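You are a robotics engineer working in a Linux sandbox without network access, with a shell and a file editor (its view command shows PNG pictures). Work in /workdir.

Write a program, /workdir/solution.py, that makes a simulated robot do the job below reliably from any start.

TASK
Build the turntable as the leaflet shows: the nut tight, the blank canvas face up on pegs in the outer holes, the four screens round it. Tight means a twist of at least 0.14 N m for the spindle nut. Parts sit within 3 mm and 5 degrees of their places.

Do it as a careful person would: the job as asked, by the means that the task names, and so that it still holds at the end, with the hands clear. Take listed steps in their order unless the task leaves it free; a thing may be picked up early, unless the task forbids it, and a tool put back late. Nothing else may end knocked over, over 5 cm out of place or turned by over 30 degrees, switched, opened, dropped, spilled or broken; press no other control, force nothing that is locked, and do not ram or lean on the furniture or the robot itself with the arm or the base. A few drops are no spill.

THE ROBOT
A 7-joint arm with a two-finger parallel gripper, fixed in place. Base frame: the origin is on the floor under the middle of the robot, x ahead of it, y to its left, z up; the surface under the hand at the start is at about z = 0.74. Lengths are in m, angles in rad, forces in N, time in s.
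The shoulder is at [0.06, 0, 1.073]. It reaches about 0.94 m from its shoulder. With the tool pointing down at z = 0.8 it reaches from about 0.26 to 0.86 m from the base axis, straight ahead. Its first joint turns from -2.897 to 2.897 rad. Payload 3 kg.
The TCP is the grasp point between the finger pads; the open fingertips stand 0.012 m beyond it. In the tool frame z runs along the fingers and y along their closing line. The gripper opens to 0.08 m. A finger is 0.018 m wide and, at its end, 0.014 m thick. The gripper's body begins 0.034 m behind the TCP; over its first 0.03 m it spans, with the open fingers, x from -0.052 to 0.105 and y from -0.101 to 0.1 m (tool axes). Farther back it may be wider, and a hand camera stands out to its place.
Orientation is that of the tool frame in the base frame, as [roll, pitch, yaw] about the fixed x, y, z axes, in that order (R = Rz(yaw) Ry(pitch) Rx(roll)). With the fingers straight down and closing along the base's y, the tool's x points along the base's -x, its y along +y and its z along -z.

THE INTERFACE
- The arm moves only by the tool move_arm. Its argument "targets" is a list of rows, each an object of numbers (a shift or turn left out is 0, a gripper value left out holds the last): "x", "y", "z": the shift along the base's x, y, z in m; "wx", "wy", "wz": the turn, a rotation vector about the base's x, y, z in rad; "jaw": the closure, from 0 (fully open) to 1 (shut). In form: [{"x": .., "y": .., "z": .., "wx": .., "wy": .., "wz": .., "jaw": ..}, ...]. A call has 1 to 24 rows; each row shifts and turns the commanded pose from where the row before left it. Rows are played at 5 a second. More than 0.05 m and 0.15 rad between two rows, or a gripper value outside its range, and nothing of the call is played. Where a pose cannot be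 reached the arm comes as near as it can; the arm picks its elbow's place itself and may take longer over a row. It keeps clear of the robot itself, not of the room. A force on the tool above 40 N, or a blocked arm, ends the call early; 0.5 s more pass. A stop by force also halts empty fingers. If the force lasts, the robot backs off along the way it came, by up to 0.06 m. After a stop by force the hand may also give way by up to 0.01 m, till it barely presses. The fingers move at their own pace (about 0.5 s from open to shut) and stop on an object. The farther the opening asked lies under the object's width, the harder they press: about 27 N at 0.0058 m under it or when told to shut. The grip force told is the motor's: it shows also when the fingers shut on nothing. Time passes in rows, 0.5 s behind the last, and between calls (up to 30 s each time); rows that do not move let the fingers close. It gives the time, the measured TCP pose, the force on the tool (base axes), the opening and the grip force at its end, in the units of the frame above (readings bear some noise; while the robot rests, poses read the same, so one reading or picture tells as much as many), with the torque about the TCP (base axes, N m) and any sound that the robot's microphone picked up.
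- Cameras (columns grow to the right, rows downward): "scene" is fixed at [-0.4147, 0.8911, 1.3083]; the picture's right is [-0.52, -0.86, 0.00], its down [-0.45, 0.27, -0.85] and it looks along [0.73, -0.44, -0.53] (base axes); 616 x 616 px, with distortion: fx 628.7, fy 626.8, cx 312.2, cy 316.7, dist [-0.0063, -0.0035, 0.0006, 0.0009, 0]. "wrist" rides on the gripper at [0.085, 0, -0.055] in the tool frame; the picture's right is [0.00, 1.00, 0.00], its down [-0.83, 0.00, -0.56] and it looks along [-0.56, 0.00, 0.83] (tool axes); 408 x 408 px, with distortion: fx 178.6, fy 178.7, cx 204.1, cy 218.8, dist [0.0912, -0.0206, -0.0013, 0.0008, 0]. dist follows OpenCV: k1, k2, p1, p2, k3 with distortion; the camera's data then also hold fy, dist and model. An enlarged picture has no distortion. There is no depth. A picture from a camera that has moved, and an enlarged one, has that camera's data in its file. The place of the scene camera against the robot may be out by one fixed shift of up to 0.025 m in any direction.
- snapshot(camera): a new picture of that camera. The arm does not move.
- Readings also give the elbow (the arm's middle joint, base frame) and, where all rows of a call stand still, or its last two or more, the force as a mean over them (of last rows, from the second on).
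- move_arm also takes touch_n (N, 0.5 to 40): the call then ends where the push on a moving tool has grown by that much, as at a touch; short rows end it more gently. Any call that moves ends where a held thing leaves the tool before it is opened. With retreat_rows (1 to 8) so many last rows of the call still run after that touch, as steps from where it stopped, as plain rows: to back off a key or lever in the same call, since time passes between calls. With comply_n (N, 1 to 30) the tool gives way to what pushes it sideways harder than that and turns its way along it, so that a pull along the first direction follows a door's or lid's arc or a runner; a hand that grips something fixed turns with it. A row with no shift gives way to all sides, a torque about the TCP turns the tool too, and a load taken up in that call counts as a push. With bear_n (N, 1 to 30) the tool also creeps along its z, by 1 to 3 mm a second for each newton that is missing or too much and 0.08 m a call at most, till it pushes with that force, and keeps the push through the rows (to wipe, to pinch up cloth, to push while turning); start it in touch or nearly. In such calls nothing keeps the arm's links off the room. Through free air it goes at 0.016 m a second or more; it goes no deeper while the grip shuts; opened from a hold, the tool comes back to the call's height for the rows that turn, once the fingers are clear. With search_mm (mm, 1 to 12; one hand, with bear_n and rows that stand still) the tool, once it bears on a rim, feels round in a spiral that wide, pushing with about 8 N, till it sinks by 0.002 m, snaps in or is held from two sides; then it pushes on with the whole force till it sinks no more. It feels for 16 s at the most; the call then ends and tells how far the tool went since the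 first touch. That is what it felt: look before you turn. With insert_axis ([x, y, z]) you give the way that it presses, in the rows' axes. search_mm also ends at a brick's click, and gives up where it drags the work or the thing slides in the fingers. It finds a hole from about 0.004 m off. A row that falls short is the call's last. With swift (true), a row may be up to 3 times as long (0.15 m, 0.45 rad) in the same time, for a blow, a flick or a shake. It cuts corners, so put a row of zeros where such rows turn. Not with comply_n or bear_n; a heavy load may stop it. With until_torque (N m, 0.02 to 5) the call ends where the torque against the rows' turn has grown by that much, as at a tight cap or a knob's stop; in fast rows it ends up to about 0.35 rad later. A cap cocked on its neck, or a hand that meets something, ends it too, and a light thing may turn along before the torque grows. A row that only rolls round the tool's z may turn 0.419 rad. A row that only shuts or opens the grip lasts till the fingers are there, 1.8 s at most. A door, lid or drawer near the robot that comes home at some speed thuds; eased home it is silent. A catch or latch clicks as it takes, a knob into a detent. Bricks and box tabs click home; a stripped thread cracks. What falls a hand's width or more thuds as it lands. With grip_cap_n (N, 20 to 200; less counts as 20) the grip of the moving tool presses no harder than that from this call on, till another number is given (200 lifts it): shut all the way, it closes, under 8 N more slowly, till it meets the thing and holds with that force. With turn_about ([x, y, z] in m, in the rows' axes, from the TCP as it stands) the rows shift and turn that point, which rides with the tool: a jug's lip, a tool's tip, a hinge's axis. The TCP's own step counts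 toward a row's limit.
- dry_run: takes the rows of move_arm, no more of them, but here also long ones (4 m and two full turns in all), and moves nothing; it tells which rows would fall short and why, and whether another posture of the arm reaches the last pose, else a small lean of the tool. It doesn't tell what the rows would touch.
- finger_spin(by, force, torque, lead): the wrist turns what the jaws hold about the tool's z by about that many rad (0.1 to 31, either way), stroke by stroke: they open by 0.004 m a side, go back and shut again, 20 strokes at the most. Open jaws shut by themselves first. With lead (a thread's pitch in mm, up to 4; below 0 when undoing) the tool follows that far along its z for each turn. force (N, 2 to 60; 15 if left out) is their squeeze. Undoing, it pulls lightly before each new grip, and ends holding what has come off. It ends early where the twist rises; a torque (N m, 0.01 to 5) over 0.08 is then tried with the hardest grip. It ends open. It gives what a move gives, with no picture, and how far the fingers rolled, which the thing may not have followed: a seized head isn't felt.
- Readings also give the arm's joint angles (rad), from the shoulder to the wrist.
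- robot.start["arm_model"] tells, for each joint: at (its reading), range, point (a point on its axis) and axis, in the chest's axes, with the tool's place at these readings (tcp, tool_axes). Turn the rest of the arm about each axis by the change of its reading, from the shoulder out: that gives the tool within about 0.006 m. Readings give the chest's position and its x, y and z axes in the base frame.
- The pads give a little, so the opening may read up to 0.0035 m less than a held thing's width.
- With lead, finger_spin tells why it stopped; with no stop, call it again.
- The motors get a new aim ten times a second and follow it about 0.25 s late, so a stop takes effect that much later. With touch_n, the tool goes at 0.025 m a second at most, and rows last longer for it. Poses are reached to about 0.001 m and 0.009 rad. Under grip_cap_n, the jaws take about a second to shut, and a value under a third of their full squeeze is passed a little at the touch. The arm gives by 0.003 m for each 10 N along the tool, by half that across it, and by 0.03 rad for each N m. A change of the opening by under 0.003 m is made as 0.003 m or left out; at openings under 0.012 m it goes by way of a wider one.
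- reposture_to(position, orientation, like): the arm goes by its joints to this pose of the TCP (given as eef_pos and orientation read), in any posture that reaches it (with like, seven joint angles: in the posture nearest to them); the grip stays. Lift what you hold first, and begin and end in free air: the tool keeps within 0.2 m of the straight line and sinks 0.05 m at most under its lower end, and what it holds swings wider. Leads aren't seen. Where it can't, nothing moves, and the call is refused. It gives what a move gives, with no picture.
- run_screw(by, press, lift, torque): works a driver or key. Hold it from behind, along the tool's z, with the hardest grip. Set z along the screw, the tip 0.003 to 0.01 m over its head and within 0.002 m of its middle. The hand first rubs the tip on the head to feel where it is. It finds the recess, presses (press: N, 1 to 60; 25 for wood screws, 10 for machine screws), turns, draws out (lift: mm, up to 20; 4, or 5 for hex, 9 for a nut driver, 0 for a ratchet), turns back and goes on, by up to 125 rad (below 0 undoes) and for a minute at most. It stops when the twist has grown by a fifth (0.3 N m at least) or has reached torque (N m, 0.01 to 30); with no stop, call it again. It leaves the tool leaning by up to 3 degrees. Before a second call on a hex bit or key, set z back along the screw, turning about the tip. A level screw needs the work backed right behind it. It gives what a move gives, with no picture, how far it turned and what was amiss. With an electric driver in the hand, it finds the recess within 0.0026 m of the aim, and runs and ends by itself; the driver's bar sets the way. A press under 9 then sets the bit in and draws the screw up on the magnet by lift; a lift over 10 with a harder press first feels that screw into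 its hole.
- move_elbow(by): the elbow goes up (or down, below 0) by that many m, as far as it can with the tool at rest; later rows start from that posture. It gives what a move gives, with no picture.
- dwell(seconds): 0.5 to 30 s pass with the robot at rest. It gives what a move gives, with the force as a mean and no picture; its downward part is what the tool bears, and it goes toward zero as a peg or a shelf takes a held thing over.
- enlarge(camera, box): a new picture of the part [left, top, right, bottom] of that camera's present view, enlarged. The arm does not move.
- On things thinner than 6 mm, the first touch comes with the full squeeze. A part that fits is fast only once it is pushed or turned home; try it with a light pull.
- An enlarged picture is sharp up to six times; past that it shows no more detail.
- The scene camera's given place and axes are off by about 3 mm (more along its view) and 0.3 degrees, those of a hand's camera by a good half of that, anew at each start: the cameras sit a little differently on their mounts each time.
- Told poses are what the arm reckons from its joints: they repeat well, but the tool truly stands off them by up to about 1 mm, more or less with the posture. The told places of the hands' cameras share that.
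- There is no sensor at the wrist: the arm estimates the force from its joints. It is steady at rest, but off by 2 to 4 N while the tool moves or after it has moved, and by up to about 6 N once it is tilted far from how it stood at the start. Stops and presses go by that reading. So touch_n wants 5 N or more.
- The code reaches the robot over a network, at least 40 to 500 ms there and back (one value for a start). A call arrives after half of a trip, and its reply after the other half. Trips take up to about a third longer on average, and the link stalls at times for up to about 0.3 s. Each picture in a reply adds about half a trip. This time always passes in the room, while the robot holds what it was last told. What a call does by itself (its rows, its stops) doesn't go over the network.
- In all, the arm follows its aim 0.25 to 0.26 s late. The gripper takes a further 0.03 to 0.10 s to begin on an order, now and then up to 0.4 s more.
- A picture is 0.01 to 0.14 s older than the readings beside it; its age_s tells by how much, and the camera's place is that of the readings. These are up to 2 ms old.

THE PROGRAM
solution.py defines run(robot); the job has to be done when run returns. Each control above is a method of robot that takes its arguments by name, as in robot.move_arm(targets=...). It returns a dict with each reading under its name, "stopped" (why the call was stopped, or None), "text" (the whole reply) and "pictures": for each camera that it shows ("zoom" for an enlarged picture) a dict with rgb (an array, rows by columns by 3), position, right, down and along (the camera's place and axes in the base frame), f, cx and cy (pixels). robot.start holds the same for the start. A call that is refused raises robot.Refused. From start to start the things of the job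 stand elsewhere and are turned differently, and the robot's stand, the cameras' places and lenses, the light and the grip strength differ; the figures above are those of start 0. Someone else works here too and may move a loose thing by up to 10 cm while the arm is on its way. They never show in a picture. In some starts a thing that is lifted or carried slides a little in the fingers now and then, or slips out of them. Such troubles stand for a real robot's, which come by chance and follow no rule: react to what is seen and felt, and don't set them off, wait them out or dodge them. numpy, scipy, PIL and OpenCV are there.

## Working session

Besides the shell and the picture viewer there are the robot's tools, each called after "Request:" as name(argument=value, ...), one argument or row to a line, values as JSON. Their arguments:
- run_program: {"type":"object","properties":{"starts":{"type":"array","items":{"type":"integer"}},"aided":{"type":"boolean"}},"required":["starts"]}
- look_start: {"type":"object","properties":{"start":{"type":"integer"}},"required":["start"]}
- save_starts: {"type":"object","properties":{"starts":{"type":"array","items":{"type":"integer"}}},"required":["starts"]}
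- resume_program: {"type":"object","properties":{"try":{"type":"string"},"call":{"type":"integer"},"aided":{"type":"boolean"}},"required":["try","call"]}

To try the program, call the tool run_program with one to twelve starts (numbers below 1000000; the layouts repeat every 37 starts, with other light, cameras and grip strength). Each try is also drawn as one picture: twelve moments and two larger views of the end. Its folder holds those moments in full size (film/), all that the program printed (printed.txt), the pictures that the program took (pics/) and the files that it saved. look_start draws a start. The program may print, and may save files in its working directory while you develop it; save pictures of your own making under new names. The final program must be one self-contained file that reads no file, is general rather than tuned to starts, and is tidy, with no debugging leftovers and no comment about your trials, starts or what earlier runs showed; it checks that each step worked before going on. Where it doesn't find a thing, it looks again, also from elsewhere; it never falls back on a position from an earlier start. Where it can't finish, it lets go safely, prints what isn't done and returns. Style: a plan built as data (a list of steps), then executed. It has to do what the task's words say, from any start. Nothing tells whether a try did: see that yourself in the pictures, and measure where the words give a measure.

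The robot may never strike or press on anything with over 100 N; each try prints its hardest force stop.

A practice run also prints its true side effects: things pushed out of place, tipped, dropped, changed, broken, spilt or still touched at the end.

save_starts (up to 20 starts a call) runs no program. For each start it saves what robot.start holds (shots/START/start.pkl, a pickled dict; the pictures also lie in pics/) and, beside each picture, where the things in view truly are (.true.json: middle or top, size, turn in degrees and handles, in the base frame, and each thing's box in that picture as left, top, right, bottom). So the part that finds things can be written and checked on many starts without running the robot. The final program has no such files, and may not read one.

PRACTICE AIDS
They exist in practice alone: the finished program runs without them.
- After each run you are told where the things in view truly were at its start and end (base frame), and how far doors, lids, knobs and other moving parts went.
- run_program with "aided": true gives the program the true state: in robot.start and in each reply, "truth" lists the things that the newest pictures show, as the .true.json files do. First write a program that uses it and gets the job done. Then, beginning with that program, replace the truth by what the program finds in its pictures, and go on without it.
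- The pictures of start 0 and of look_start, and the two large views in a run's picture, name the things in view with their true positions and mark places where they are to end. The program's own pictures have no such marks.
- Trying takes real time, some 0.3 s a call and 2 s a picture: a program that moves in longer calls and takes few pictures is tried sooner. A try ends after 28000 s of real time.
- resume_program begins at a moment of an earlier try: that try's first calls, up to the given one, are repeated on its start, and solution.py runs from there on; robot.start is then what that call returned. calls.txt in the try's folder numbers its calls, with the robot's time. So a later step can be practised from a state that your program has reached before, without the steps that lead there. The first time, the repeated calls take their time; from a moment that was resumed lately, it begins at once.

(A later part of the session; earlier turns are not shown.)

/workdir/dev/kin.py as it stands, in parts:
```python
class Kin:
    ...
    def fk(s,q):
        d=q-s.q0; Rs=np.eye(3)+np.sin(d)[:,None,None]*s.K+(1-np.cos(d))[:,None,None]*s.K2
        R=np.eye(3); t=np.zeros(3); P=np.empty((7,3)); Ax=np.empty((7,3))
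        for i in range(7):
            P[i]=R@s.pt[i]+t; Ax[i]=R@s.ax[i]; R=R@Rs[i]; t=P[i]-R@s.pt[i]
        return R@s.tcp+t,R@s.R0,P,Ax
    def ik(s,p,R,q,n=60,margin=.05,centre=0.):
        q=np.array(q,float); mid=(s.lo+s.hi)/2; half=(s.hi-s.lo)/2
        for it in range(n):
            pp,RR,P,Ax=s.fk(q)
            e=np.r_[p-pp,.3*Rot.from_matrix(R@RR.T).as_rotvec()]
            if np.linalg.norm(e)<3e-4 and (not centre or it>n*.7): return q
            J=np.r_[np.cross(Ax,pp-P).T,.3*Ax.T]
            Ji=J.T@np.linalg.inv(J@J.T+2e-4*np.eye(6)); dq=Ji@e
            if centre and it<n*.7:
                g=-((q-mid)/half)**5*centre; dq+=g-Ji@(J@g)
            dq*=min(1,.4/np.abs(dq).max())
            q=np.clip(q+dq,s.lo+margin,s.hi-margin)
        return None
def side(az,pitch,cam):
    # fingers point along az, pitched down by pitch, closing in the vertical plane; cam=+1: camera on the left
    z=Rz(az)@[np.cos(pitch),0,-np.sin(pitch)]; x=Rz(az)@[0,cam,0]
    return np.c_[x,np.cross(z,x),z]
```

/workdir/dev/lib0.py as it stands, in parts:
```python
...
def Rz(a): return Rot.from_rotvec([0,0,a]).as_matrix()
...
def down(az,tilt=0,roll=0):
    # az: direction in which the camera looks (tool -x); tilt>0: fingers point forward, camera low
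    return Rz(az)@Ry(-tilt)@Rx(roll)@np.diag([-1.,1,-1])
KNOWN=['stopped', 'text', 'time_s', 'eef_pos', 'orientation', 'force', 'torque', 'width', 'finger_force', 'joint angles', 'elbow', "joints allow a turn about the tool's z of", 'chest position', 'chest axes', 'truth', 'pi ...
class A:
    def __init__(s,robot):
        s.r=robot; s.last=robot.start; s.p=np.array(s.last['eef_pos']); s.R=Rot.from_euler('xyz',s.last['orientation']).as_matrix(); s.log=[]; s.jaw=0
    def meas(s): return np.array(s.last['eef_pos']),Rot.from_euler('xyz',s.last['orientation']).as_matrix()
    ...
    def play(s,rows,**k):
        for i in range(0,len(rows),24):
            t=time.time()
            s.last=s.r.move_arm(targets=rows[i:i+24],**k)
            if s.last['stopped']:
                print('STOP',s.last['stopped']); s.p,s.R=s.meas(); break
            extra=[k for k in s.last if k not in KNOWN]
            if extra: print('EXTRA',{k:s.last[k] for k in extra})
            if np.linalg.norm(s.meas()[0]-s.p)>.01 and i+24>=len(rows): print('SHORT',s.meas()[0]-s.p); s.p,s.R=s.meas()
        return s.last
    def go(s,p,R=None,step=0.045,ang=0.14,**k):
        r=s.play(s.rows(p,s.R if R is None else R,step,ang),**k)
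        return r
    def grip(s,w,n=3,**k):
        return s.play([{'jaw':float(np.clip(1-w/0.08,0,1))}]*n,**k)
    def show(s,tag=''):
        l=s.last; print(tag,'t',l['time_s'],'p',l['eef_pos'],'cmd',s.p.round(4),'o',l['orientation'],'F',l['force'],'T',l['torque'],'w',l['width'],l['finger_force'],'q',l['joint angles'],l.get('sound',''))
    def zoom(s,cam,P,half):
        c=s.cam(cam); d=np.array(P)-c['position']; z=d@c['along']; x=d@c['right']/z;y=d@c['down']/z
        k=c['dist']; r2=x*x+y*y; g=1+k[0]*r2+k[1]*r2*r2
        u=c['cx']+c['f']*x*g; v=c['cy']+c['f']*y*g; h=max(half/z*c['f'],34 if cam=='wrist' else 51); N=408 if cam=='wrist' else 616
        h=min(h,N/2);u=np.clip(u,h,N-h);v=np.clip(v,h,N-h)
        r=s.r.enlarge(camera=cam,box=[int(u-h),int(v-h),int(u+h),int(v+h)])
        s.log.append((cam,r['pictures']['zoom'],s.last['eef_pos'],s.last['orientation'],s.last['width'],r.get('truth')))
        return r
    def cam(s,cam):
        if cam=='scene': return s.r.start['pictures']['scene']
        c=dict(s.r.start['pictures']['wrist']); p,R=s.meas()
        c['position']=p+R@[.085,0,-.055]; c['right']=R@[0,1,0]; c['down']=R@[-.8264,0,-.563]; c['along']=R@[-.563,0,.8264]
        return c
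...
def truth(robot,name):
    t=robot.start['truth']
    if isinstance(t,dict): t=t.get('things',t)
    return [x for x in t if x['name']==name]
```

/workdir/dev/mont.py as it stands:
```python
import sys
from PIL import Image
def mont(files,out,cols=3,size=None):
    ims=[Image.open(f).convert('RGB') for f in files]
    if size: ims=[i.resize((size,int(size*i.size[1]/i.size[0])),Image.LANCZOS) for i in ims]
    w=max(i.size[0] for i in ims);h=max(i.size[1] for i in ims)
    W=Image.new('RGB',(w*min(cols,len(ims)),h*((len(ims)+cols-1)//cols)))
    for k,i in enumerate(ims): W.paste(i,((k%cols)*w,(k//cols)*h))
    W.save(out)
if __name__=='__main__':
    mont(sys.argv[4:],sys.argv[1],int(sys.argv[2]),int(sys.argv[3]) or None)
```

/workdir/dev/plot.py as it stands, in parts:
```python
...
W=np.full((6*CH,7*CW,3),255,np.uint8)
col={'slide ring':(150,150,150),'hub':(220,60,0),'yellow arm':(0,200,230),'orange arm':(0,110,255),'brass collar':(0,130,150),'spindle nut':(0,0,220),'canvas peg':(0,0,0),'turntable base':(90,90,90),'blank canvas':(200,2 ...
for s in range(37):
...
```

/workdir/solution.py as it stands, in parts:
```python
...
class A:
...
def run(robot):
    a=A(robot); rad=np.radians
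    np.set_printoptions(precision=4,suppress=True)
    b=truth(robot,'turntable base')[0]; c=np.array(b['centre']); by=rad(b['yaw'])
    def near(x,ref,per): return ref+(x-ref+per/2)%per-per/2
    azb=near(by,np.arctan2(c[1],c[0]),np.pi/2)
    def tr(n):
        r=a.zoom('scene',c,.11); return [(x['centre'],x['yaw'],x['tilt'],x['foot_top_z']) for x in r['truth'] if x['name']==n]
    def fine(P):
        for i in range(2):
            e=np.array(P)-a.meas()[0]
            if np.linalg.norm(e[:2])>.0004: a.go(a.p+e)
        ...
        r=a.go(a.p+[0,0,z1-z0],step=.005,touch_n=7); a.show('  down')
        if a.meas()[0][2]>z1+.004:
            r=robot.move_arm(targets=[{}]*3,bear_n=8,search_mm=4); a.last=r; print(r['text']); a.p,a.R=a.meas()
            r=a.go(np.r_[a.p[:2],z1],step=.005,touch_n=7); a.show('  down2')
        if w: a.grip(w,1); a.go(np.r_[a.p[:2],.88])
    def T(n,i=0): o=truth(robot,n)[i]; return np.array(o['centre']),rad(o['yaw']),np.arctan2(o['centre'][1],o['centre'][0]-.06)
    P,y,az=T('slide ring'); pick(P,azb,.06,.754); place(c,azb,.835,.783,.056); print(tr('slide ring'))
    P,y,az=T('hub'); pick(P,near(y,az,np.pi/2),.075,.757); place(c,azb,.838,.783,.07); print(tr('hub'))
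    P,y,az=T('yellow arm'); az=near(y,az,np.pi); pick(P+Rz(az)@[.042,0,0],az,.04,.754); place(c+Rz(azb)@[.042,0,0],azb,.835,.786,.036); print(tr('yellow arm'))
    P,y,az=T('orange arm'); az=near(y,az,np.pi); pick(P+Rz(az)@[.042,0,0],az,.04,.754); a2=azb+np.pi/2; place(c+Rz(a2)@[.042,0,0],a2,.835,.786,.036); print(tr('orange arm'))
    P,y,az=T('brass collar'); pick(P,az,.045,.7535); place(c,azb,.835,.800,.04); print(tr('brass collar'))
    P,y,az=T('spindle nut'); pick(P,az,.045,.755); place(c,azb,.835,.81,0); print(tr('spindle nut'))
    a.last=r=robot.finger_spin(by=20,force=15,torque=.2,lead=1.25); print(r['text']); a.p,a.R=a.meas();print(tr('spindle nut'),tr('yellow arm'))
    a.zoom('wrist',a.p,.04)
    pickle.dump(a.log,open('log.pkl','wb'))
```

View /workdir/dev/m2.png

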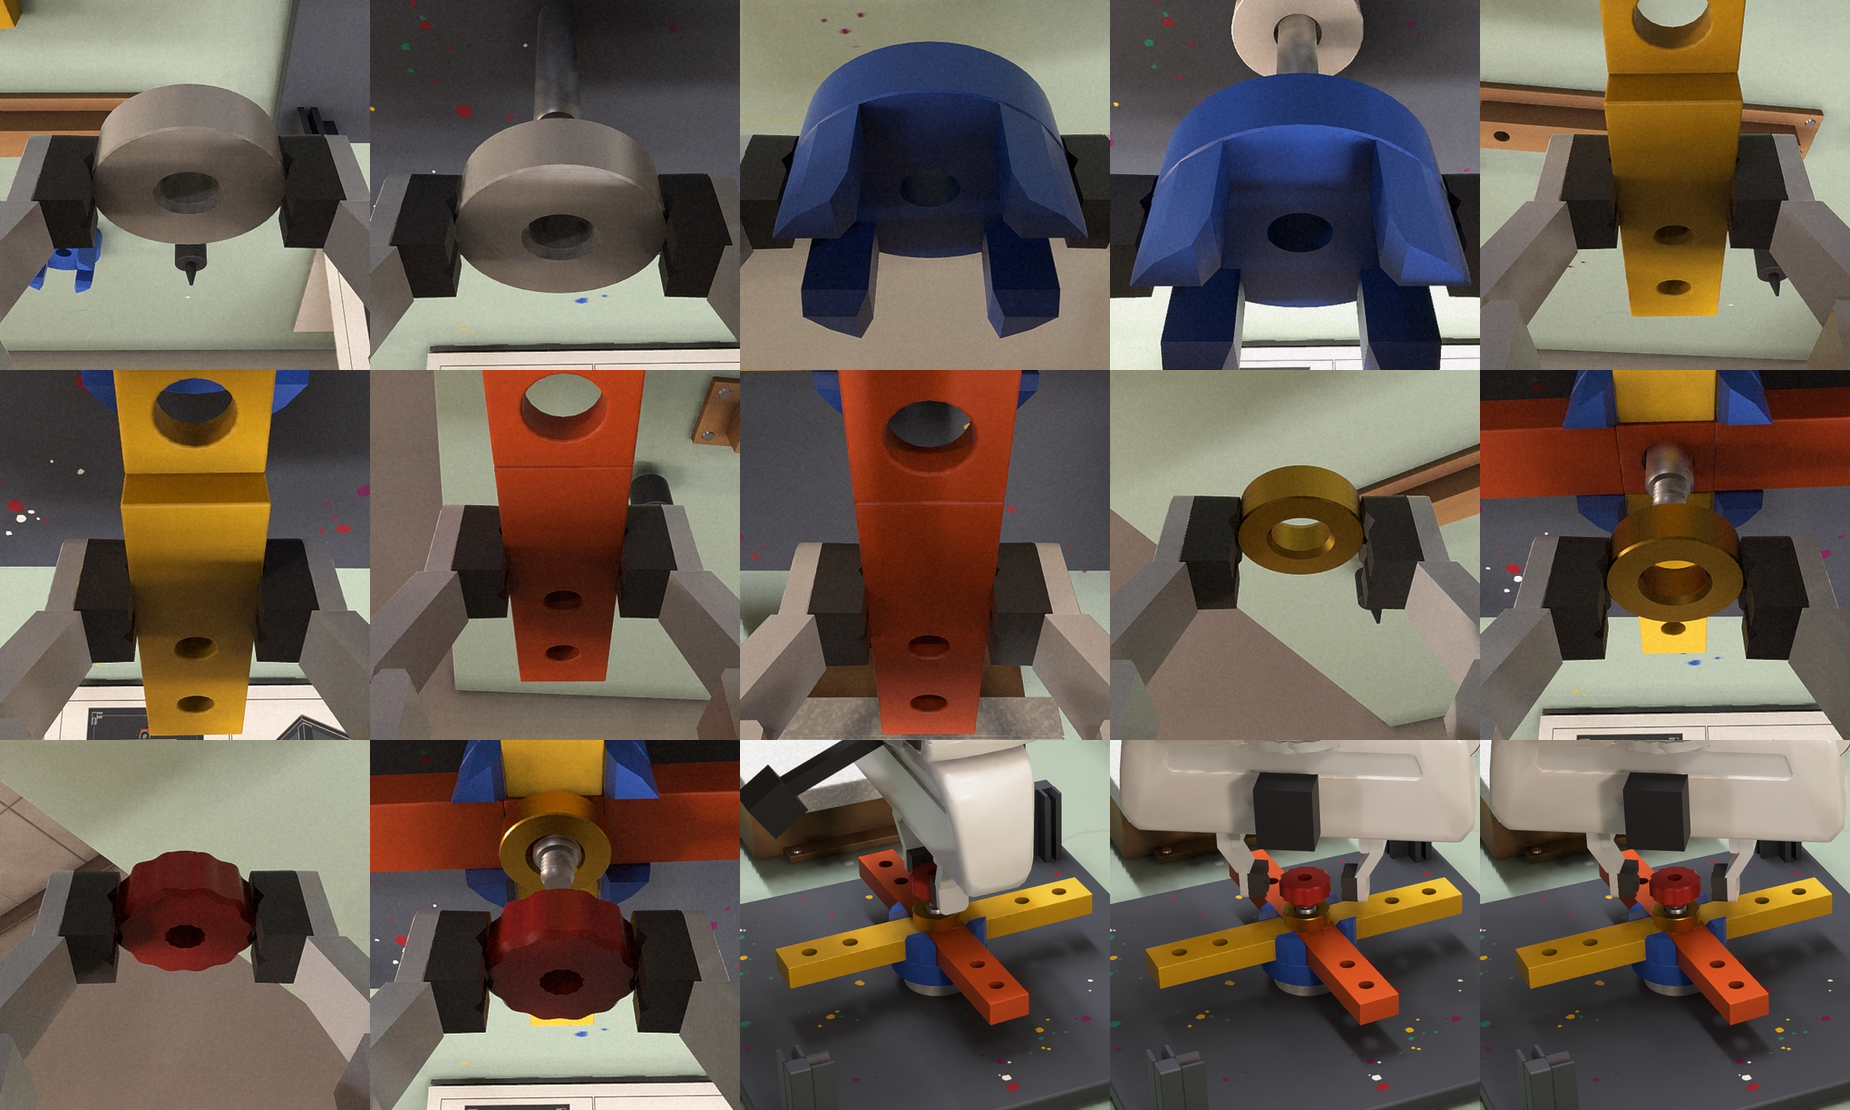

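```bash
cd /workdir; tail -5 runs/008_start20/calls.txt; python3 - <<'E'
s=open('dev/lib0.py').read()
s=s.replace("s.r=robot; s.last=robot.start;","s.r=robot; s.last=robot.start if 'arm_model' in robot.start else robot.move_arm(targets=[{}]); s.c0=robot.start['pictures'] if 'arm_model' in robot.start else {c:robot.snapshot(camera=c)['pictures'][c] for c in ('scene','wrist')};")
s=s.replace("s.r.start['pictures']['scene']","s.c0['scene']").replace("s.r.start['pictures']['wrist']","s.c0['wrist']")
s=s.replace("if extra: print","extra=[k for k in extra if k!='mean force']\n            if extra: print").replace("print('STOP',s.last['stopped'])","print('STOP',s.last['stopped'][:60])")
s=s.replace("l['eef_pos'],'cmd',s.p.round(4),","l['eef_pos'],")
open('dev/lib0.py','w').write(s)
E
cat > dev/e5.py <<'E'
def run(robot):
    a=A(robot); rad=np.radians
    np.set_printoptions(precision=4,suppress=True)
    c=np.array([.2733,.405,.79]); azb=rad(45)
    def tr(*n):
        r=a.zoom('scene',c,.14); return [(x['name'],x['centre'],x['yaw'],x['tilt'],x['foot_top_z']) for x in r['truth'] if x['name'] in n]
    def fine(P):
        for i in range(2):
            e=np.array(P)-a.meas()[0]
            if np.linalg.norm(e[:2])>.0004: a.go(a.p+e)
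    for i in range(3):
        a.last=r=robot.finger_spin(by=20,force=15,torque=.2,lead=1.25); print({k:r[k] for k in r if k not in ('text','truth','pictures','chest axes','chest position','elbow')}); a.p,a.R=a.meas();print(tr('spindle nut','yellow arm','turntable base'))
        if r['fingers rolled']<12: break
    a.go(a.p+[0,0,.06])
    for k in range(3): a.go(a.p,Rz(-np.angle(np.exp(1j*(np.arctan2(-a.R[1,0],-a.R[0,0])-azb)))*0)@a.R) if 0 else None
    a.last=robot.reposture_to(position=[.273,.405,.9],orientation=list(Rot.from_matrix(down(azb)).as_euler('xyz')),like=[1.09,.2,0,2.4,0,.5,.3]); a.p,a.R=a.meas(); a.show('repost')
    y=rad(tr('yellow arm')[0][2])
    for k,P in enumerate(([.345,.147],[.586,.447],[.495,-.003],[.71,.226])):
        az=np.arctan2(P[1],P[0]-.06)
        a.go(np.r_[P,.88],down(az)); a.grip(.04,1); a.go(np.r_[P,.80]); fine(np.r_[P,.80]); a.go(a.p-[0,0,.035],step=.01); a.grip(0,1); a.show('grip')
        a.go(np.r_[P,.88]); a.zoom('wrist',a.p,.04)
        H=c+Rz(y+k*np.pi/2)@[.08,0,0]
        a.go(np.r_[H[:2],.88],down(azb)); a.go(np.r_[H[:2],.826]); fine(np.r_[H[:2],.826]); a.zoom('wrist',a.p-[0,0,.015],.04)
        a.go(a.p-[0,0,.024],step=.005,touch_n=8); a.show('peg down')
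        a.grip(.036,1); a.go(np.r_[a.p[:2],.88])
    print(tr('canvas peg','yellow arm'))
E
cat dev/lib0.py dev/e5.py > solution.py
```

```text
116 200.3 s enlarge
117 265.6 s finger_spin
118 265.9 s enlarge
119 266.2 s enlarge
120 266.6 s enlarge
```

Request:
resume_program(
  try="runs/008_start20",
  call=120,
  aided=true,
)

```text
start 20: the program crashed; ended at 330 s after 1 calls; force stops 0; side effects: none; picture: runs/009_start20/film.png
truly, at the start (base frame, m): turntable base middle [0.273, 0.405, 0.776], turned -45.0 degrees; slide ring middle [0.41, 0.265, 0.746], turned -64.0 degrees; hub middle [0.672, 0.39, 0.756], turned 34.0 degrees; yellow arm middle [0.456, 0.154, 0.747], turned 52.0 degrees; orange arm middle [0.65, 0.067, 0.747], turned -129.0 degrees; brass collar middle [0.509, 0.116, 0.744], turned -138.0 degrees; canvas peg middle [0.345, 0.147, 0.763], turned -21.0 degrees; canvas peg middle [0.586, 0.447, 0.763], turned -16.0 degrees; canvas peg middle [0.495, -0.003, 0.763], turned -29.0 degrees; canvas peg middle [0.71, 0.226, 0.763], turned -43.0 degrees; blank canvas middle [0.108, 0.596, 0.798], turned -45.0 degrees; splash screen middle [-0.043, 0.747, 0.799], turned 45.0 degrees; splash screen middle [-0.02, 0.725, 0.799], turned 45.0 degrees; splash screen middle [0.004, 0.701, 0.799], turned 45.0 degrees; splash screen middle [0.025, 0.68, 0.799], turned 45.0 degrees; spindle nut middle [0.528, 0.042, 0.748], turned -176.0 degrees
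truly, at the end (base frame, m): turntable base middle [0.273, 0.405, 0.776], turned -45.0 degrees; slide ring middle [0.273, 0.405, 0.76], turned -60.0 degrees; hub middle [0.274, 0.405, 0.782], turned 47.0 degrees; yellow arm middle [0.274, 0.405, 0.787], turned 46.0 degrees; orange arm middle [0.274, 0.405, 0.787], turned -42.0 degrees; brass collar middle [0.273, 0.405, 0.798], turned -107.0 degrees; canvas peg middle [0.345, 0.147, 0.763], turned -21.0 degrees; canvas peg middle [0.586, 0.447, 0.763], turned -16.0 degrees; canvas peg middle [0.495, -0.003, 0.763], turned -29.0 degrees; canvas peg middle [0.71, 0.226, 0.763], turned -43.0 degrees; blank canvas middle [0.108, 0.596, 0.798], turned -45.0 degrees; splash screen middle [-0.043, 0.747, 0.799], turned 45.0 degrees; splash screen middle [-0.02, 0.725, 0.799], turned 45.0 degrees; splash screen middle [0.004, 0.701, 0.799], turned 45.0 degrees; splash screen middle [0.025, 0.68, 0.799], turned 45.0 degrees; spindle nut middle [0.273, 0.405, 0.812], turned 107.0 degrees
{'stopped': None, 'time_s': 329.8, 'eef_pos': [0.2732, 0.4052, 0.8202], 'orientation': [-3.135, -0.003, 1.813], 'force': [-0.9, -0.8, 0.4], 'mean force': [-1.06, -0.89, 0.43], 'torque': [0.15, -0.05, -0.09], 'width': 0.0452, 'finger_force': 0.0, 'joint angles': [1.744, 0.314, -0.585, 2.512, 0.468, 0.405, 2.075], 'fingers rolled': 15.708, 'strokes': 6}
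Traceback (most recent call last):
  File "solution.py", line 68, in run
    a.last=r=robot.finger_spin(by=20,force=15,torque=.2,lead=1.25); print({k:r[k] for k in r if k not in ('text','truth','pictures','chest axes','chest position','elbow')}); a.p,a.R=a.meas();print(tr('spindle nut','yellow arm','turntable base'))
                                                                                                                                                                                                     ~~^^^^^^^^^^^^^^^^^^^^^^^^^^^^^^^^^^^^^^^^^^^^^
  File "solution.py", line 62, in tr
    r=a.zoom('scene',c,.14); return [(x['name'],x['centre'],x['yaw'],x['tilt'],x['foot_top_z']) for x in r['truth'] if x['name'] in n]
  File "solution.py", line 38, in zoom
    c=s.cam(cam); d=np.array(P)-c['position']; z=d@c['along']; x=d@c['right']/z;y=d@c['down']/z
  File "solution.py", line 46, in cam
    if cam=='scene': return s.c0['scene']
                            ~~~~^^^^^^^^^
KeyError: 'scene'
```

```bash
cd /workdir; tail -3 runs/009_start20/calls.txt; sed -i "s/s.last=robot.start if 'arm_model' in robot.start/s.last=robot.start if 'scene' in robot.start['pictures']/; s/robot.start\['pictures'\] if 'arm_model' in robot.start/robot.start['pictures'] if 'scene' in robot.start['pictures']/" dev/lib0.py; sed -i 's/^    a=A(robot); rad=np.radians$/    print(robot.start.keys()); a=A(robot); rad=np.radians/' dev/e5.py; cat dev/lib0.py dev/e5.py > solution.py
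```

```text
119 266.2 s enlarge
120 266.6 s enlarge
121 329.8 s finger_spin
```

Request:
resume_program(
  try="runs/008_start20",
  call=120,
  aided=true,
)

```text
start 20: the program ran to its end; ended at 459 s after 75 calls; force stops 0; side effects: spin peg2 on the floor; picture: runs/010_start20/film.png
truly, at the start (base frame, m): turntable base middle [0.273, 0.405, 0.776], turned -45.0 degrees; slide ring middle [0.41, 0.265, 0.746], turned -64.0 degrees; hub middle [0.672, 0.39, 0.756], turned 34.0 degrees; yellow arm middle [0.456, 0.154, 0.747], turned 52.0 degrees; orange arm middle [0.65, 0.067, 0.747], turned -129.0 degrees; brass collar middle [0.509, 0.116, 0.744], turned -138.0 degrees; canvas peg middle [0.345, 0.147, 0.763], turned -21.0 degrees; canvas peg middle [0.586, 0.447, 0.763], turned -16.0 degrees; canvas peg middle [0.495, -0.003, 0.763], turned -29.0 degrees; canvas peg middle [0.71, 0.226, 0.763], turned -43.0 degrees; blank canvas middle [0.108, 0.596, 0.798], turned -45.0 degrees; splash screen middle [-0.043, 0.747, 0.799], turned 45.0 degrees; splash screen middle [-0.02, 0.725, 0.799], turned 45.0 degrees; splash screen middle [0.004, 0.701, 0.799], turned 45.0 degrees; splash screen middle [0.025, 0.68, 0.799], turned 45.0 degrees; spindle nut middle [0.528, 0.042, 0.748], turned -176.0 degrees
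truly, at the end (base frame, m): turntable base middle [0.273, 0.405, 0.776], turned -45.0 degrees; slide ring middle [0.273, 0.405, 0.76], turned -61.0 degrees; hub middle [0.273, 0.405, 0.782], turned 48.0 degrees; yellow arm middle [0.273, 0.406, 0.787], turned 48.0 degrees; orange arm middle [0.273, 0.406, 0.787], turned -43.0 degrees; brass collar middle [0.273, 0.405, 0.798], turned -105.0 degrees; canvas peg middle [0.327, 0.465, 0.804], turned -2.0 degrees; canvas peg middle [0.213, 0.422, 0.766], turned -108.0 degrees; canvas peg middle [-0.144, 0.632, 0.012], turned 176.0 degrees; canvas peg middle [0.758, 0.192, 0.752], turned -127.0 degrees; blank canvas middle [0.108, 0.596, 0.798], turned -45.0 degrees; splash screen middle [-0.043, 0.747, 0.799], turned 45.0 degrees; splash screen middle [-0.02, 0.725, 0.799], turned 45.0 degrees; splash screen middle [0.004, 0.701, 0.799], turned 45.0 degrees; splash screen middle [0.025, 0.68, 0.799], turned 45.0 degrees; spindle nut middle [0.273, 0.405, 0.812], turned -126.0 degrees
: [0.15, 0.02, -0.09], 'width': 0.0455, 'finger_force': 0.0, 'joint angles': [0.991, 0.255, 0.086, 2.532, -0.051, 0.356, -0.618], 'fingers rolled': 4.102, 'strokes': 4}
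[('turntable base', [0.273, 0.405, 0.776], -45.0, 0, [0.74, 0.812]), ('yellow arm', [0.274, 0.405, 0.787], 46.0, 0, [0.78, 0.794]), ('spindle nut', [0.273, 0.405, 0.812], -126.0, 0, [0.804, 0.819])]
repost t 371.1 p [0.2732, 0.405, 0.9002] o [-3.14, -0.002, -2.354] F [-1.0, -1.1, 1.1] T [0.15, -0.14, -0.12] w 0.0455 0.1 q [0.993, 0.035, 0.093, 2.538, -0.009, 0.572, 0.307] 
grip t 379.2 p [0.3449, 0.1476, 0.7643] o [3.136, 0.003, -2.665] F [-0.3, -1.2, 1.9] T [0.16, -0.09, -0.06] w 0.0238 24.5 q [0.506, 0.262, 0.047, 2.902, 0.295, -0.028, -0.22] 
peg down t 387.8 p [0.3296, 0.4626, 0.8033] o [3.137, 0.0, -2.358] F [-1.4, -1.8, 5.5] T [0.17, 0.05, 0.08] w 0.0238 24.8 q [1.08, 0.443, -0.033, 2.26, 0.045, 0.436, 0.225] 
grip t 400.8 p [0.586, 0.4466, 0.7646] o [3.141, -0.003, -2.438] F [-0.7, -1.4, 0.0] T [0.24, -0.09, -0.06] w 0.0238 25.0 q [0.78, 0.867, -0.086, 1.583, 0.103, 0.698, -0.059] 
STOP stopped in row 4: the force on the tool changed by as much a
peg down t 410.1 p [0.2158, 0.461, 0.8164] o [3.14, 0.0, -2.358] F [-1.3, 0.4, 3.6] T [-0.01, -0.06, -0.06] w 0.0238 24.4 q [1.23, 0.318, 0.012, 2.435, -0.007, 0.389, 0.464] 
grip t 423.9 p [0.4945, -0.0025, 0.7649] o [3.14, 0.002, 3.136] F [-0.6, 0.9, 1.3] T [-0.07, 0.08, -0.16] w 0.0235 24.4 q [0.398, 0.417, -0.295, 2.545, 0.557, 0.225, -0.414] 
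STOP stopped in row 4: the force on the tool changed by as much a
peg down t 432.6 p [0.2179, 0.348, 0.8161] o [3.14, 0.004, -2.353] F [-0.8, -1.1, 4.7] T [-0.02, -0.04, -0.09] w 0.0235 24.5 q [1.197, 0.127, -0.047, 2.775, 0.023, 0.236, 0.34] 
EXTRA {'heard': 'thud'}
grip t 446.1 p [0.7094, 0.2261, 0.7645] o [-3.136, -0.002, -2.806] F [-0.7, 0.9, 2.9] T [-0.18, 0.04, -0.02] w 0.0 14.7 q [0.574, 0.887, -0.272, 1.588, 0.316, 0.714, -0.18] 
STOP stopped in row 5: the force on the tool changed by as much a
peg down t 456.4 p [0.3309, 0.3495, 0.8039] o [-3.141, -0.003, -2.361] F [-0.3, 0.4, 4.8] T [0.15, 0.04, -0.11] w 0.0 14.3 q [1.066, 0.278, -0.133, 2.573, 0.127, 0.3, 0.038] 
[('yellow arm', [0.273, 0.406, 0.787], 48.0, 0, [0.78, 0.794]), ('canvas peg', [0.327, 0.465, 0.804], -2.0, 0, [0.781, 0.828]), ('canvas peg', [0.213, 0.422, 0.766], -108.0, 90, [0.753, 0.779]), ('canvas peg', [-0.144, 0.632, 0.012], 176.0, 90, [-0.005, 0.029]), ('canvas peg', [0.758, 0.192, 0.752], -127.0, 90, [0.738, 0.766])]
```

```bash
cd /workdir; head -8 runs/010_start20/printed.txt | cut -c1-700; python3 dev/mont.py dev/m2.png 5 370 $(ls runs/010_start20/pics/*zoom.png | tail -11 | sed -n '1,10p')
```

```text
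dict_keys(['stopped', 'text', 'time_s', 'eef_pos', 'orientation', 'force', 'torque', 'width', 'finger_force', 'joint angles', 'elbow', 'chest position', 'chest axes', '2.71 times; it has an f, cx and cy of its own', 'truth', 'pictures', 'arm_model'])
{'stopped': None, 'time_s': 331.8, 'eef_pos': [0.2732, 0.405, 0.8203], 'orientation': [-3.135, 0.005, 1.817], 'force': [0.2, 0.1, 1.3], 'mean force': [0.22, 0.41, 1.11], 'torque': [0.19, 0.12, -0.06], 'width': 0.0452, 'finger_force': 0.0, 'joint angles': [1.761, 0.319, -0.602, 2.508, 0.463, 0.415, 2.077], 'fingers rolled': 15.708, 'strokes': 6}
[('turntable base', [0.273, 0.405, 0.776], -45.0, 0, [0.74, 0.812]), ('yellow arm', [0.274, 0.405, 0.787], 46.0, 0, [0.78, 0.794]), ('spindle nut', [0.273, 0.405, 0.812], 107.0, 0, [0.805, 0.82])]
{'stopped': 'the twist at the wrist rose to the torque asked for', 'time_s': 367.4, 'eef_pos': [0.2731, 0.4049, 0.8196], 'orientation': [3.138, 0.002, -1.403], 'force': [-1.0, -1.8, 1.1], 'mean force': [-1.03, -1.72, 1.04], 'torque': [0.15, 0.02, -0.09], 'width': 0.0455, 'finger_force': 0.0, 'joint angles': [0.991, 0.255, 0.086, 2.532, -0.051, 0.356, -0.618], 'fingers rolled': 4.102, 'strokes': 4}
[('turntable base', [0.273, 0.405, 0.776], -45.0, 0, [0.74, 0.812]), ('yellow arm', [0.274, 0.405, 0.787], 46.0, 0, [0.78, 0.794]), ('spindle nut', [0.273, 0.405, 0.812], -126.0, 0, [0.804, 0.819])]
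repost t 371.1 p [0.2732, 0.405, 0.9002] o [-3.14, -0.002, -2.354] F [-1.0, -1.1, 1.1] T [0.15, -0.14, -0.12] w 0.0455 0.1 q [0.993, 0.035, 0.093, 2.538, -0.009, 0.572, 0.307] 
grip t 379.2 p [0.3449, 0.1476, 0.7643] o [3.136, 0.003, -2.665] F [-0.3, -1.2, 1.9] T [0.16, -0.09, -0.06] w 0.0238 24.5 q [0.506, 0.262, 0.047, 2.902, 0.295, -0.028, -0.22] 
peg down t 387.8 p [0.3296, 0.4626, 0.8033] o [3.137, 0.0, -2.358] F [-1.4, -1.8, 5.5] T [0.17, 0.05, 0.08] w 0.0238 24.8 q [1.08, 0.443, -0.033, 2.26, 0.045, 0.436, 0.225] 
```

View /workdir/dev/m2.png

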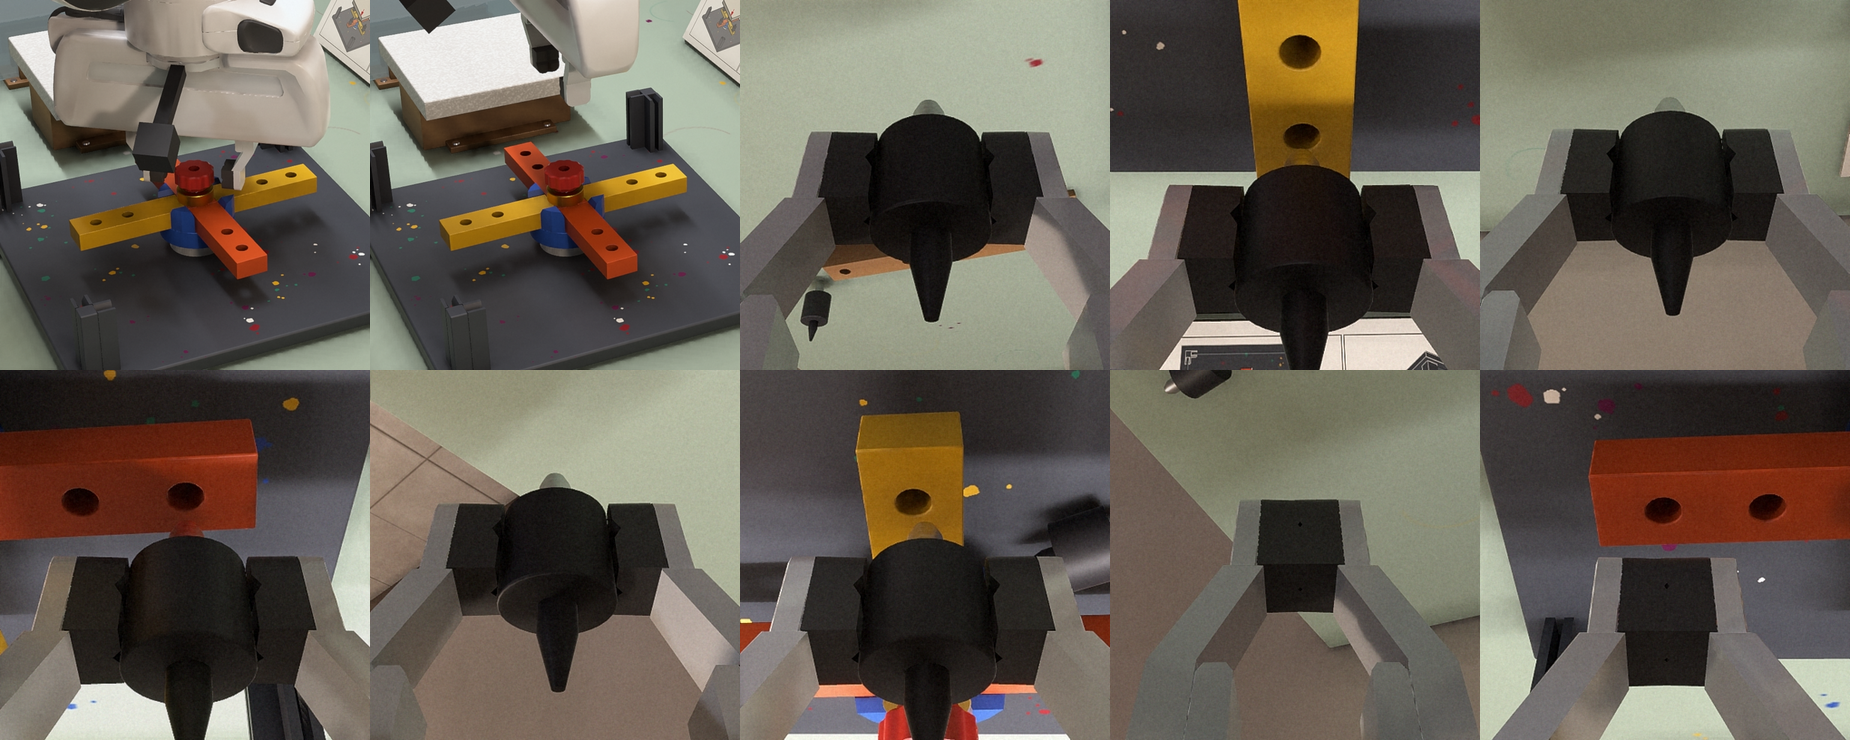

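```bash
cd /workdir; cat > dev/e6.py <<'E'
def run(robot):
    a=A(robot); rad=np.radians; k=Kin(robot.start)
    np.set_printoptions(precision=4,suppress=True)
    cv=np.array(truth(robot,'blank canvas')[0]['centre']); ty=rad(45); T=Rz(ty)
    def tr(P,*n):
        r=a.zoom('scene',P,.2); return [(x['name'],x['centre'],x['yaw'],x['tilt'],x['foot_top_z']) for x in r['truth'] if x['name'] in n]
    def repost(p,R,seed):
        q=k.ik(np.array(p),R,seed,centre=.3); print('q',q)
        a.last=robot.reposture_to(position=list(map(float,p)),orientation=list(Rot.from_matrix(R).as_euler('xyz')),like=list(q)); a.p,a.R=a.meas(); a.show('repost')
    a.go(cv+T@[-.1,-.04,.25],down(ty-np.pi/2)); a.show()
    a.go(cv+T@[-.13,-.04,.2],side(ty,rad(25),1)); a.show()
    a.go(cv+T@[-.13,-.04,.028],side(ty,rad(25),1),touch_n=10); a.show()
    a.zoom('wrist',cv,.13); print(tr(a.p,'blank canvas'))
    a.go(cv+T@[-.085,-.04,.028],touch_n=10); a.show()
    a.zoom('wrist',cv+T@[-.06,-.02,0],.05)
    # lower pad centre 11 mm under the canvas's edge
    R=side(ty,rad(25),1); up=R[:,1]*np.sign(R[2,1])
    a.go(cv+T@[-.075+.006,-.04,-.0085-.003]+up*.04,touch_n=10,step=.005); a.show('in')
    a.zoom('wrist',cv+T@[-.06,-.02,0],.05); print(tr(a.p,'blank canvas'))
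    piv=cv+T@[.058,-.04,-.0085]; th=rad(19); R2=side(ty,th,1); up2=R2[:,1]*np.sign(R2[2,1])
    p2=piv-R2[:,2]*(.133-.009)+up2*.0085
    rows=a.rows(p2,R2,step=.003)
    for i,r in enumerate(rows): r['jaw']=(i+1)/len(rows)*(1-.024/.08)
    print(len(rows)); a.play(rows); a.show('raised'); print(tr(a.p,'blank canvas'))
    a.grip(0,1,grip_cap_n=40); a.show('shut'); print(tr(a.p,'blank canvas')); a.zoom('wrist',cv+T@[-.03,-.02,.02],.08)
    a.go(a.p+[0,0,.12],step=.02); a.show('up'); print(tr(a.p,'blank canvas'))
    b=np.array(truth(robot,'turntable base')[0]['centre'])
    a.go(cv+T@[-.04,-.1,.27],side(ty,rad(90),1)); a.show('hang'); print(tr(a.p,'blank canvas'))
    a.go(b+T@[0,-.05,.29],side(ty+np.pi/2,rad(90),1)); a.show('hang2'); print(tr(a.p,'blank canvas'))
    a.go(b+T@[.04,-.065,.2],side(ty+np.pi/2,rad(15),1)); a.show('level'); print(tr(a.p,'blank canvas'))
    a.zoom('wrist',a.p+a.R@[.04,0,.06],.1)
    a.go(b+T@[.04,-.065,.08],side(ty+np.pi/2,rad(15),1),touch_n=10); a.show('low'); print(tr(a.p,'blank canvas'))
    pickle.dump(a.log,open('log.pkl','wb'))
E
cat dev/lib0.py dev/kin.py dev/e6.py > solution.py
```

```text
(no output)
```

Request:
run_program(
  starts=[20],
  aided=true,
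)

```text
start 20: the program ran to its end; ended at 37 s after 27 calls; force stops 0; side effects: none; picture: runs/011_start20/film.png
truly, at the start (base frame, m): turntable base middle [0.273, 0.405, 0.776], turned -45.0 degrees; slide ring middle [0.41, 0.265, 0.746], turned -64.0 degrees; hub middle [0.672, 0.39, 0.756], turned 34.0 degrees; yellow arm middle [0.456, 0.154, 0.747], turned 52.0 degrees; orange arm middle [0.65, 0.067, 0.747], turned -129.0 degrees; brass collar middle [0.509, 0.116, 0.744], turned -138.0 degrees; canvas peg middle [0.345, 0.147, 0.763], turned -21.0 degrees; canvas peg middle [0.586, 0.447, 0.763], turned -16.0 degrees; canvas peg middle [0.495, -0.003, 0.763], turned -29.0 degrees; canvas peg middle [0.71, 0.226, 0.763], turned -43.0 degrees; blank canvas middle [0.108, 0.596, 0.798], turned -45.0 degrees; splash screen middle [-0.043, 0.747, 0.799], turned 45.0 degrees; splash screen middle [-0.02, 0.725, 0.799], turned 45.0 degrees; splash screen middle [0.004, 0.701, 0.799], turned 45.0 degrees; splash screen middle [0.025, 0.68, 0.799], turned 45.0 degrees; spindle nut middle [0.528, 0.042, 0.748], turned -176.0 degrees
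truly, at the end (base frame, m): turntable base middle [0.273, 0.405, 0.776], turned -45.0 degrees; slide ring middle [0.41, 0.265, 0.746], turned -64.0 degrees; hub middle [0.672, 0.39, 0.756], turned 34.0 degrees; yellow arm middle [0.456, 0.154, 0.747], turned 52.0 degrees; orange arm middle [0.65, 0.067, 0.747], turned -129.0 degrees; brass collar middle [0.509, 0.116, 0.744], turned -138.0 degrees; canvas peg middle [0.345, 0.147, 0.763], turned -21.0 degrees; canvas peg middle [0.586, 0.447, 0.763], turned -16.0 degrees; canvas peg middle [0.495, -0.003, 0.763], turned -29.0 degrees; canvas peg middle [0.71, 0.226, 0.763], turned -43.0 degrees; blank canvas middle [0.108, 0.596, 0.798], turned -45.0 degrees; splash screen middle [-0.043, 0.747, 0.799], turned 45.0 degrees; splash screen middle [-0.02, 0.725, 0.799], turned 45.0 degrees; splash screen middle [0.004, 0.701, 0.799], turned 45.0 degrees; splash screen middle [0.025, 0.68, 0.799], turned 45.0 degrees; spindle nut middle [0.528, 0.042, 0.748], turned -176.0 degrees
d meet the robot's body; short by 0.041 m and 0.0 rad)"}
SHORT [-0.015  -0.0151  0.2111]
 t 6.5 p [0.0612, 0.4925, 1.0371] o [2.92, -0.002, 2.353] F [-0.2, -0.5, 1.1] T [0.05, 0.15, 0.12] w 0.08 0.2 q [0.4, -0.497, 1.169, 2.41, 0.421, 0.813, 2.077] 
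EXTRA {'out of reach, approached as far as the arm can': "row 8 (row 8: the arm would meet the robot's body; short by 0.004 m and 0.0 rad)"}
SHORT [-0.0128 -0.0106  0.0643]
in t 14.9 p [0.0866, 0.5203, 0.8871] o [2.92, -0.002, 2.353] F [-1.0, -1.3, 1.0] T [0.13, -0.01, 0.01] w 0.08 0.0 q [-0.492, -0.389, 2.101, 2.421, 0.429, 0.401, 2.07] 
[('blank canvas', [0.108, 0.596, 0.798], -45.0, 0, [0.79, 0.807])]
17
EXTRA {'out of reach, approached as far as the arm can': "row 1 (row 1: the arm would meet the robot's body; short by 0.003 m and 0.052 rad)"}
SHORT [-0.0099 -0.0077  0.0482]
raised t 17.1 p [0.0864, 0.5201, 0.8861] o [2.913, 0.002, 2.352] F [-1.0, -1.5, 1.3] T [0.12, 0.11, -0.09] w 0.0771 0.2 q [-0.487, -0.396, 2.1, 2.424, 0.429, 0.394, 2.075] 
[('blank canvas', [0.108, 0.596, 0.798], -45.0, 0, [0.79, 0.807])]
shut t 18.8 p [0.0864, 0.5201, 0.8861] o [2.913, 0.002, 2.352] F [-1.0, -1.5, 1.3] T [0.09, 0.12, -0.08] w 0.0 31.8 q [-0.487, -0.396, 2.1, 2.424, 0.429, 0.394, 2.075] 
[('blank canvas', [0.108, 0.596, 0.798], -45.0, 0, [0.79, 0.807])]
up t 21.5 p [0.0864, 0.5206, 1.0074] o [2.913, 0.002, 2.352] F [-0.2, -1.7, 0.0] T [0.1, 0.22, -0.14] w 0.0 31.2 q [0.117, -0.436, 1.417, 2.361, 0.417, 0.721, 2.046] 
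[('blank canvas', [0.108, 0.596, 0.798], -45.0, 0, [0.79, 0.807])]
hang t 23.3 p [0.1504, 0.4974, 1.0687] o [-3.14, -0.007, 2.358] F [-1.9, -1.9, -0.4] T [0.25, -0.11, -0.03] w 0.0 31.9 q [0.045, -0.421, 1.237, 2.197, 0.45, 1.129, 1.834] 
[('blank canvas', [0.108, 0.596, 0.798], -45.0, 0, [0.79, 0.807])]
hang2 t 26.8 p [0.3093, 0.3705, 1.0659] o [-3.14, -0.007, -2.351] F [-1.6, 0.7, 1.4] T [-0.05, -0.06, -0.06] w 0.0 32.2 q [0.323, -0.361, 0.616, 2.395, 0.234, 1.065, 0.002] 
[('blank canvas', [0.108, 0.596, 0.798], -45.0, 0, [0.79, 0.807])]
level t 29.9 p [0.3482, 0.3882, 0.9767] o [1.835, 0.002, -2.358] F [-0.2, -1.7, -2.0] T [0.15, 0.06, -0.05] w 0.0 31.5 q [0.288, 0.229, 0.253, 2.297, 1.183, 1.456, -0.953] 
[('blank canvas', [0.108, 0.596, 0.798], -45.0, 0, [0.79, 0.807])]
low t 36.3 p [0.3481, 0.3885, 0.8561] o [1.834, 0.004, -2.354] F [2.7, -2.4, -1.2] T [0.11, 0.15, 0.3] w 0.0 31.5 q [0.307, 0.531, 0.246, 2.222, 1.169, 1.325, -1.14] 
[('blank canvas', [0.108, 0.596, 0.798], -45.0, 0, [0.79, 0.807])]
```

```bash
cd /workdir; python3 - <<'E'
s=open('dev/e6.py').read()
s=s.replace("""    a.go(cv+T@[-.1,-.04,.25],down(ty-np.pi/2)); a.show()
    a.go(cv+T@[-.13,-.04,.2],side(ty,rad(25),1)); a.show()
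""","""    repost(cv+T@[-.13,-.04,.2],side(ty,rad(25),1),[1.6,.3,.18,2.33,-2.02,1.08,-1.94])
""")
s=s.replace("""    a.go(cv+T@[-.04,-.1,.27],side(ty,rad(90),1)); a.show('hang'); print(tr(a.p,'blank canvas'))
    a.go(b+T@[0,-.05,.29],side(ty+np.pi/2,rad(90),1)); a.show('hang2'); print(tr(a.p,'blank canvas'))
    a.go(b+T@[.04,-.065,.2],side(ty+np.pi/2,rad(15),1)); a.show('level'); print(tr(a.p,'blank canvas'))
""","""    a.go(a.p+[0,0,.15]); q0=np.array(a.last['joint angles']); q1=k.ik(b+T@[.04,-.065,.33],side(ty+np.pi/2,rad(15),1),[.288,.229,.253,2.297,1.183,1.456,-.953])
    for t in np.linspace(0,1,5)[1:]:
        p,R=k.fk(q0+(q1-q0)*t)[:2]; print(p,R[:,2]); repost(p,R,q0+(q1-q0)*t); print(tr(a.p,'blank canvas'))
    a.go(b+T@[.04,-.065,.2],side(ty+np.pi/2,rad(15),1)); a.show('level'); print(tr(a.p,'blank canvas'))
""").replace("centre=.3","centre=0")
open('dev/e6.py','w').write(s)
E
cat dev/lib0.py dev/kin.py dev/e6.py > solution.py
```

```text
(no output)
```

Request:
run_program(
  starts=[20],
  aided=true,
)

```text
start 20: the program ran to its end; ended at 47 s after 30 calls; force stops 0; side effects: none; picture: runs/012_start20/film.png
truly, at the start (base frame, m): turntable base middle [0.273, 0.405, 0.776], turned -45.0 degrees; slide ring middle [0.41, 0.265, 0.746], turned -64.0 degrees; hub middle [0.672, 0.39, 0.756], turned 34.0 degrees; yellow arm middle [0.456, 0.154, 0.747], turned 52.0 degrees; orange arm middle [0.65, 0.067, 0.747], turned -129.0 degrees; brass collar middle [0.509, 0.116, 0.744], turned -138.0 degrees; canvas peg middle [0.345, 0.147, 0.763], turned -21.0 degrees; canvas peg middle [0.586, 0.447, 0.763], turned -16.0 degrees; canvas peg middle [0.495, -0.003, 0.763], turned -29.0 degrees; canvas peg middle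 [0.71, 0.226, 0.763], turned -43.0 degrees; blank canvas middle [0.108, 0.596, 0.798], turned -45.0 degrees; splash screen middle [-0.043, 0.747, 0.799], turned 45.0 degrees; splash screen middle [-0.02, 0.725, 0.799], turned 45.0 degrees; splash screen middle [0.004, 0.701, 0.799], turned 45.0 degrees; splash screen middle [0.025, 0.68, 0.799], turned 45.0 degrees; spindle nut middle [0.528, 0.042, 0.748], turned -176.0 degrees
truly, at the end (base frame, m): turntable base middle [0.273, 0.405, 0.776], turned -45.0 degrees; slide ring middle [0.41, 0.265, 0.746], turned -64.0 degrees; hub middle [0.672, 0.39, 0.756], turned 34.0 degrees; yellow arm middle [0.456, 0.154, 0.747], turned 52.0 degrees; orange arm middle [0.65, 0.067, 0.747], turned -129.0 degrees; brass collar middle [0.509, 0.116, 0.744], turned -138.0 degrees; canvas peg middle [0.345, 0.147, 0.763], turned -21.0 degrees; canvas peg middle [0.586, 0.447, 0.763], turned -16.0 degrees; canvas peg middle [0.495, -0.003, 0.763], turned -29.0 degrees; canvas peg middle [0.71, 0.226, 0.763], turned -43.0 degrees; blank canvas middle [0.124, 0.607, 0.798], turned -36.0 degrees; splash screen middle [-0.043, 0.747, 0.799], turned 45.0 degrees; splash screen middle [-0.02, 0.725, 0.799], turned 45.0 degrees; splash screen middle [0.004, 0.701, 0.799], turned 45.0 degrees; splash screen middle [0.025, 0.68, 0.799], turned 45.0 degrees; spindle nut middle [0.528, 0.042, 0.748], turned -176.0 degrees
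, -1.6] T [0.28, 0.14, 0.15] w 0.0241 0.0 q [1.52, 0.428, 0.211, 2.429, -2.114, 1.148, -1.885] 
[('blank canvas', [0.124, 0.607, 0.798], -36.0, 0, [0.79, 0.807])]
shut t 23.4 p [0.0968, 0.5278, 0.8386] o [1.901, 0.002, 2.358] F [-2.1, -5.2, -1.5] T [0.26, 0.15, 0.14] w 0.0 31.4 q [1.52, 0.428, 0.211, 2.429, -2.114, 1.148, -1.887] 
[('blank canvas', [0.124, 0.607, 0.798], -36.0, 0, [0.79, 0.807])]
up t 26.2 p [0.0962, 0.5277, 0.9592] o [1.902, 0.002, 2.36] F [0.2, -4.7, -1.7] T [0.07, 0.12, 0.23] w 0.0 32.0 q [1.475, 0.08, 0.237, 2.513, -1.974, 0.972, -2.115] 
[('blank canvas', [0.124, 0.607, 0.798], -36.0, 0, [0.79, 0.807])]
[0.2574 0.4435 1.0579] [ 0.7388 -0.0132 -0.6738]
q [ 1.1362 -0.1998  0.2378  2.4378 -0.9761  0.9926 -2.0698]
repost t 30.9 p [0.2577, 0.4438, 1.0577] o [2.424, -0.464, 1.082] F [-3.0, -0.4, -0.4] T [0.1, 0.02, 0.06] w 0.0 31.8 q [1.131, -0.201, 0.241, 2.438, -0.979, 0.99, -2.068] 
[('blank canvas', [0.124, 0.607, 0.798], -36.0, 0, [0.79, 0.807])]
[0.2916 0.3475 1.0039] [ 0.1009 -0.3709 -0.9232]
q [ 0.8434 -0.1416  0.2437  2.3817 -0.2501  1.2002 -1.6195]
repost t 33.9 p [0.2919, 0.3474, 1.004] o [2.808, -0.211, -0.281] F [-2.7, 0.7, 1.8] T [0.19, -0.03, 0.14] w 0.0 31.2 q [0.862, -0.141, 0.223, 2.381, -0.251, 1.201, -1.618] 
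[('blank canvas', [0.124, 0.607, 0.798], -36.0, 0, [0.79, 0.807])]
[0.2755 0.3442 1.0107] [-0.6061  0.0022 -0.7953]
q [ 0.5505 -0.0834  0.2495  2.3255  0.4758  1.4078 -1.1693]
repost t 36.2 p [0.2755, 0.3443, 1.0109] o [2.497, 0.115, -1.419] F [2.1, -0.2, 0.6] T [0.01, 0.04, 0.08] w 0.0 32.0 q [0.593, -0.08, 0.208, 2.323, 0.473, 1.408, -1.166] 
[('blank canvas', [0.124, 0.607, 0.798], -36.0, 0, [0.79, 0.807])]
[0.3472 0.3873 1.106 ] [-0.683   0.683  -0.2588]
q [ 0.2577 -0.0251  0.2553  2.2694  1.2017  1.6154 -0.719 ]
repost t 38.6 p [0.3467, 0.3877, 1.106] o [1.833, -0.003, -2.36] F [1.7, -2.3, -2.8] T [0.39, 0.22, -0.08] w 0.0 32.0 q [0.456, -0.026, 0.059, 2.272, 1.201, 1.609, -0.714] 
[('blank canvas', [0.124, 0.607, 0.798], -36.0, 0, [0.79, 0.807])]
level t 40.5 p [0.3472, 0.3877, 0.9761] o [1.828, 0.001, -2.356] F [1.6, -2.6, -0.1] T [0.12, 0.02, 0.05] w 0.0 31.7 q [0.456, 0.225, 0.079, 2.295, 1.208, 1.492, -0.967] 
[('blank canvas', [0.124, 0.607, 0.798], -36.0, 0, [0.79, 0.807])]
low t 46.8 p [0.3471, 0.3874, 0.8561] o [1.831, 0.0, -2.356] F [0.5, -2.2, -0.8] T [0.16, 0.05, 0.09] w 0.0 32.1 q [0.456, 0.517, 0.093, 2.222, 1.222, 1.389, -1.159] 
[('blank canvas', [0.124, 0.607, 0.798], -36.0, 0, [0.79, 0.807])]
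```

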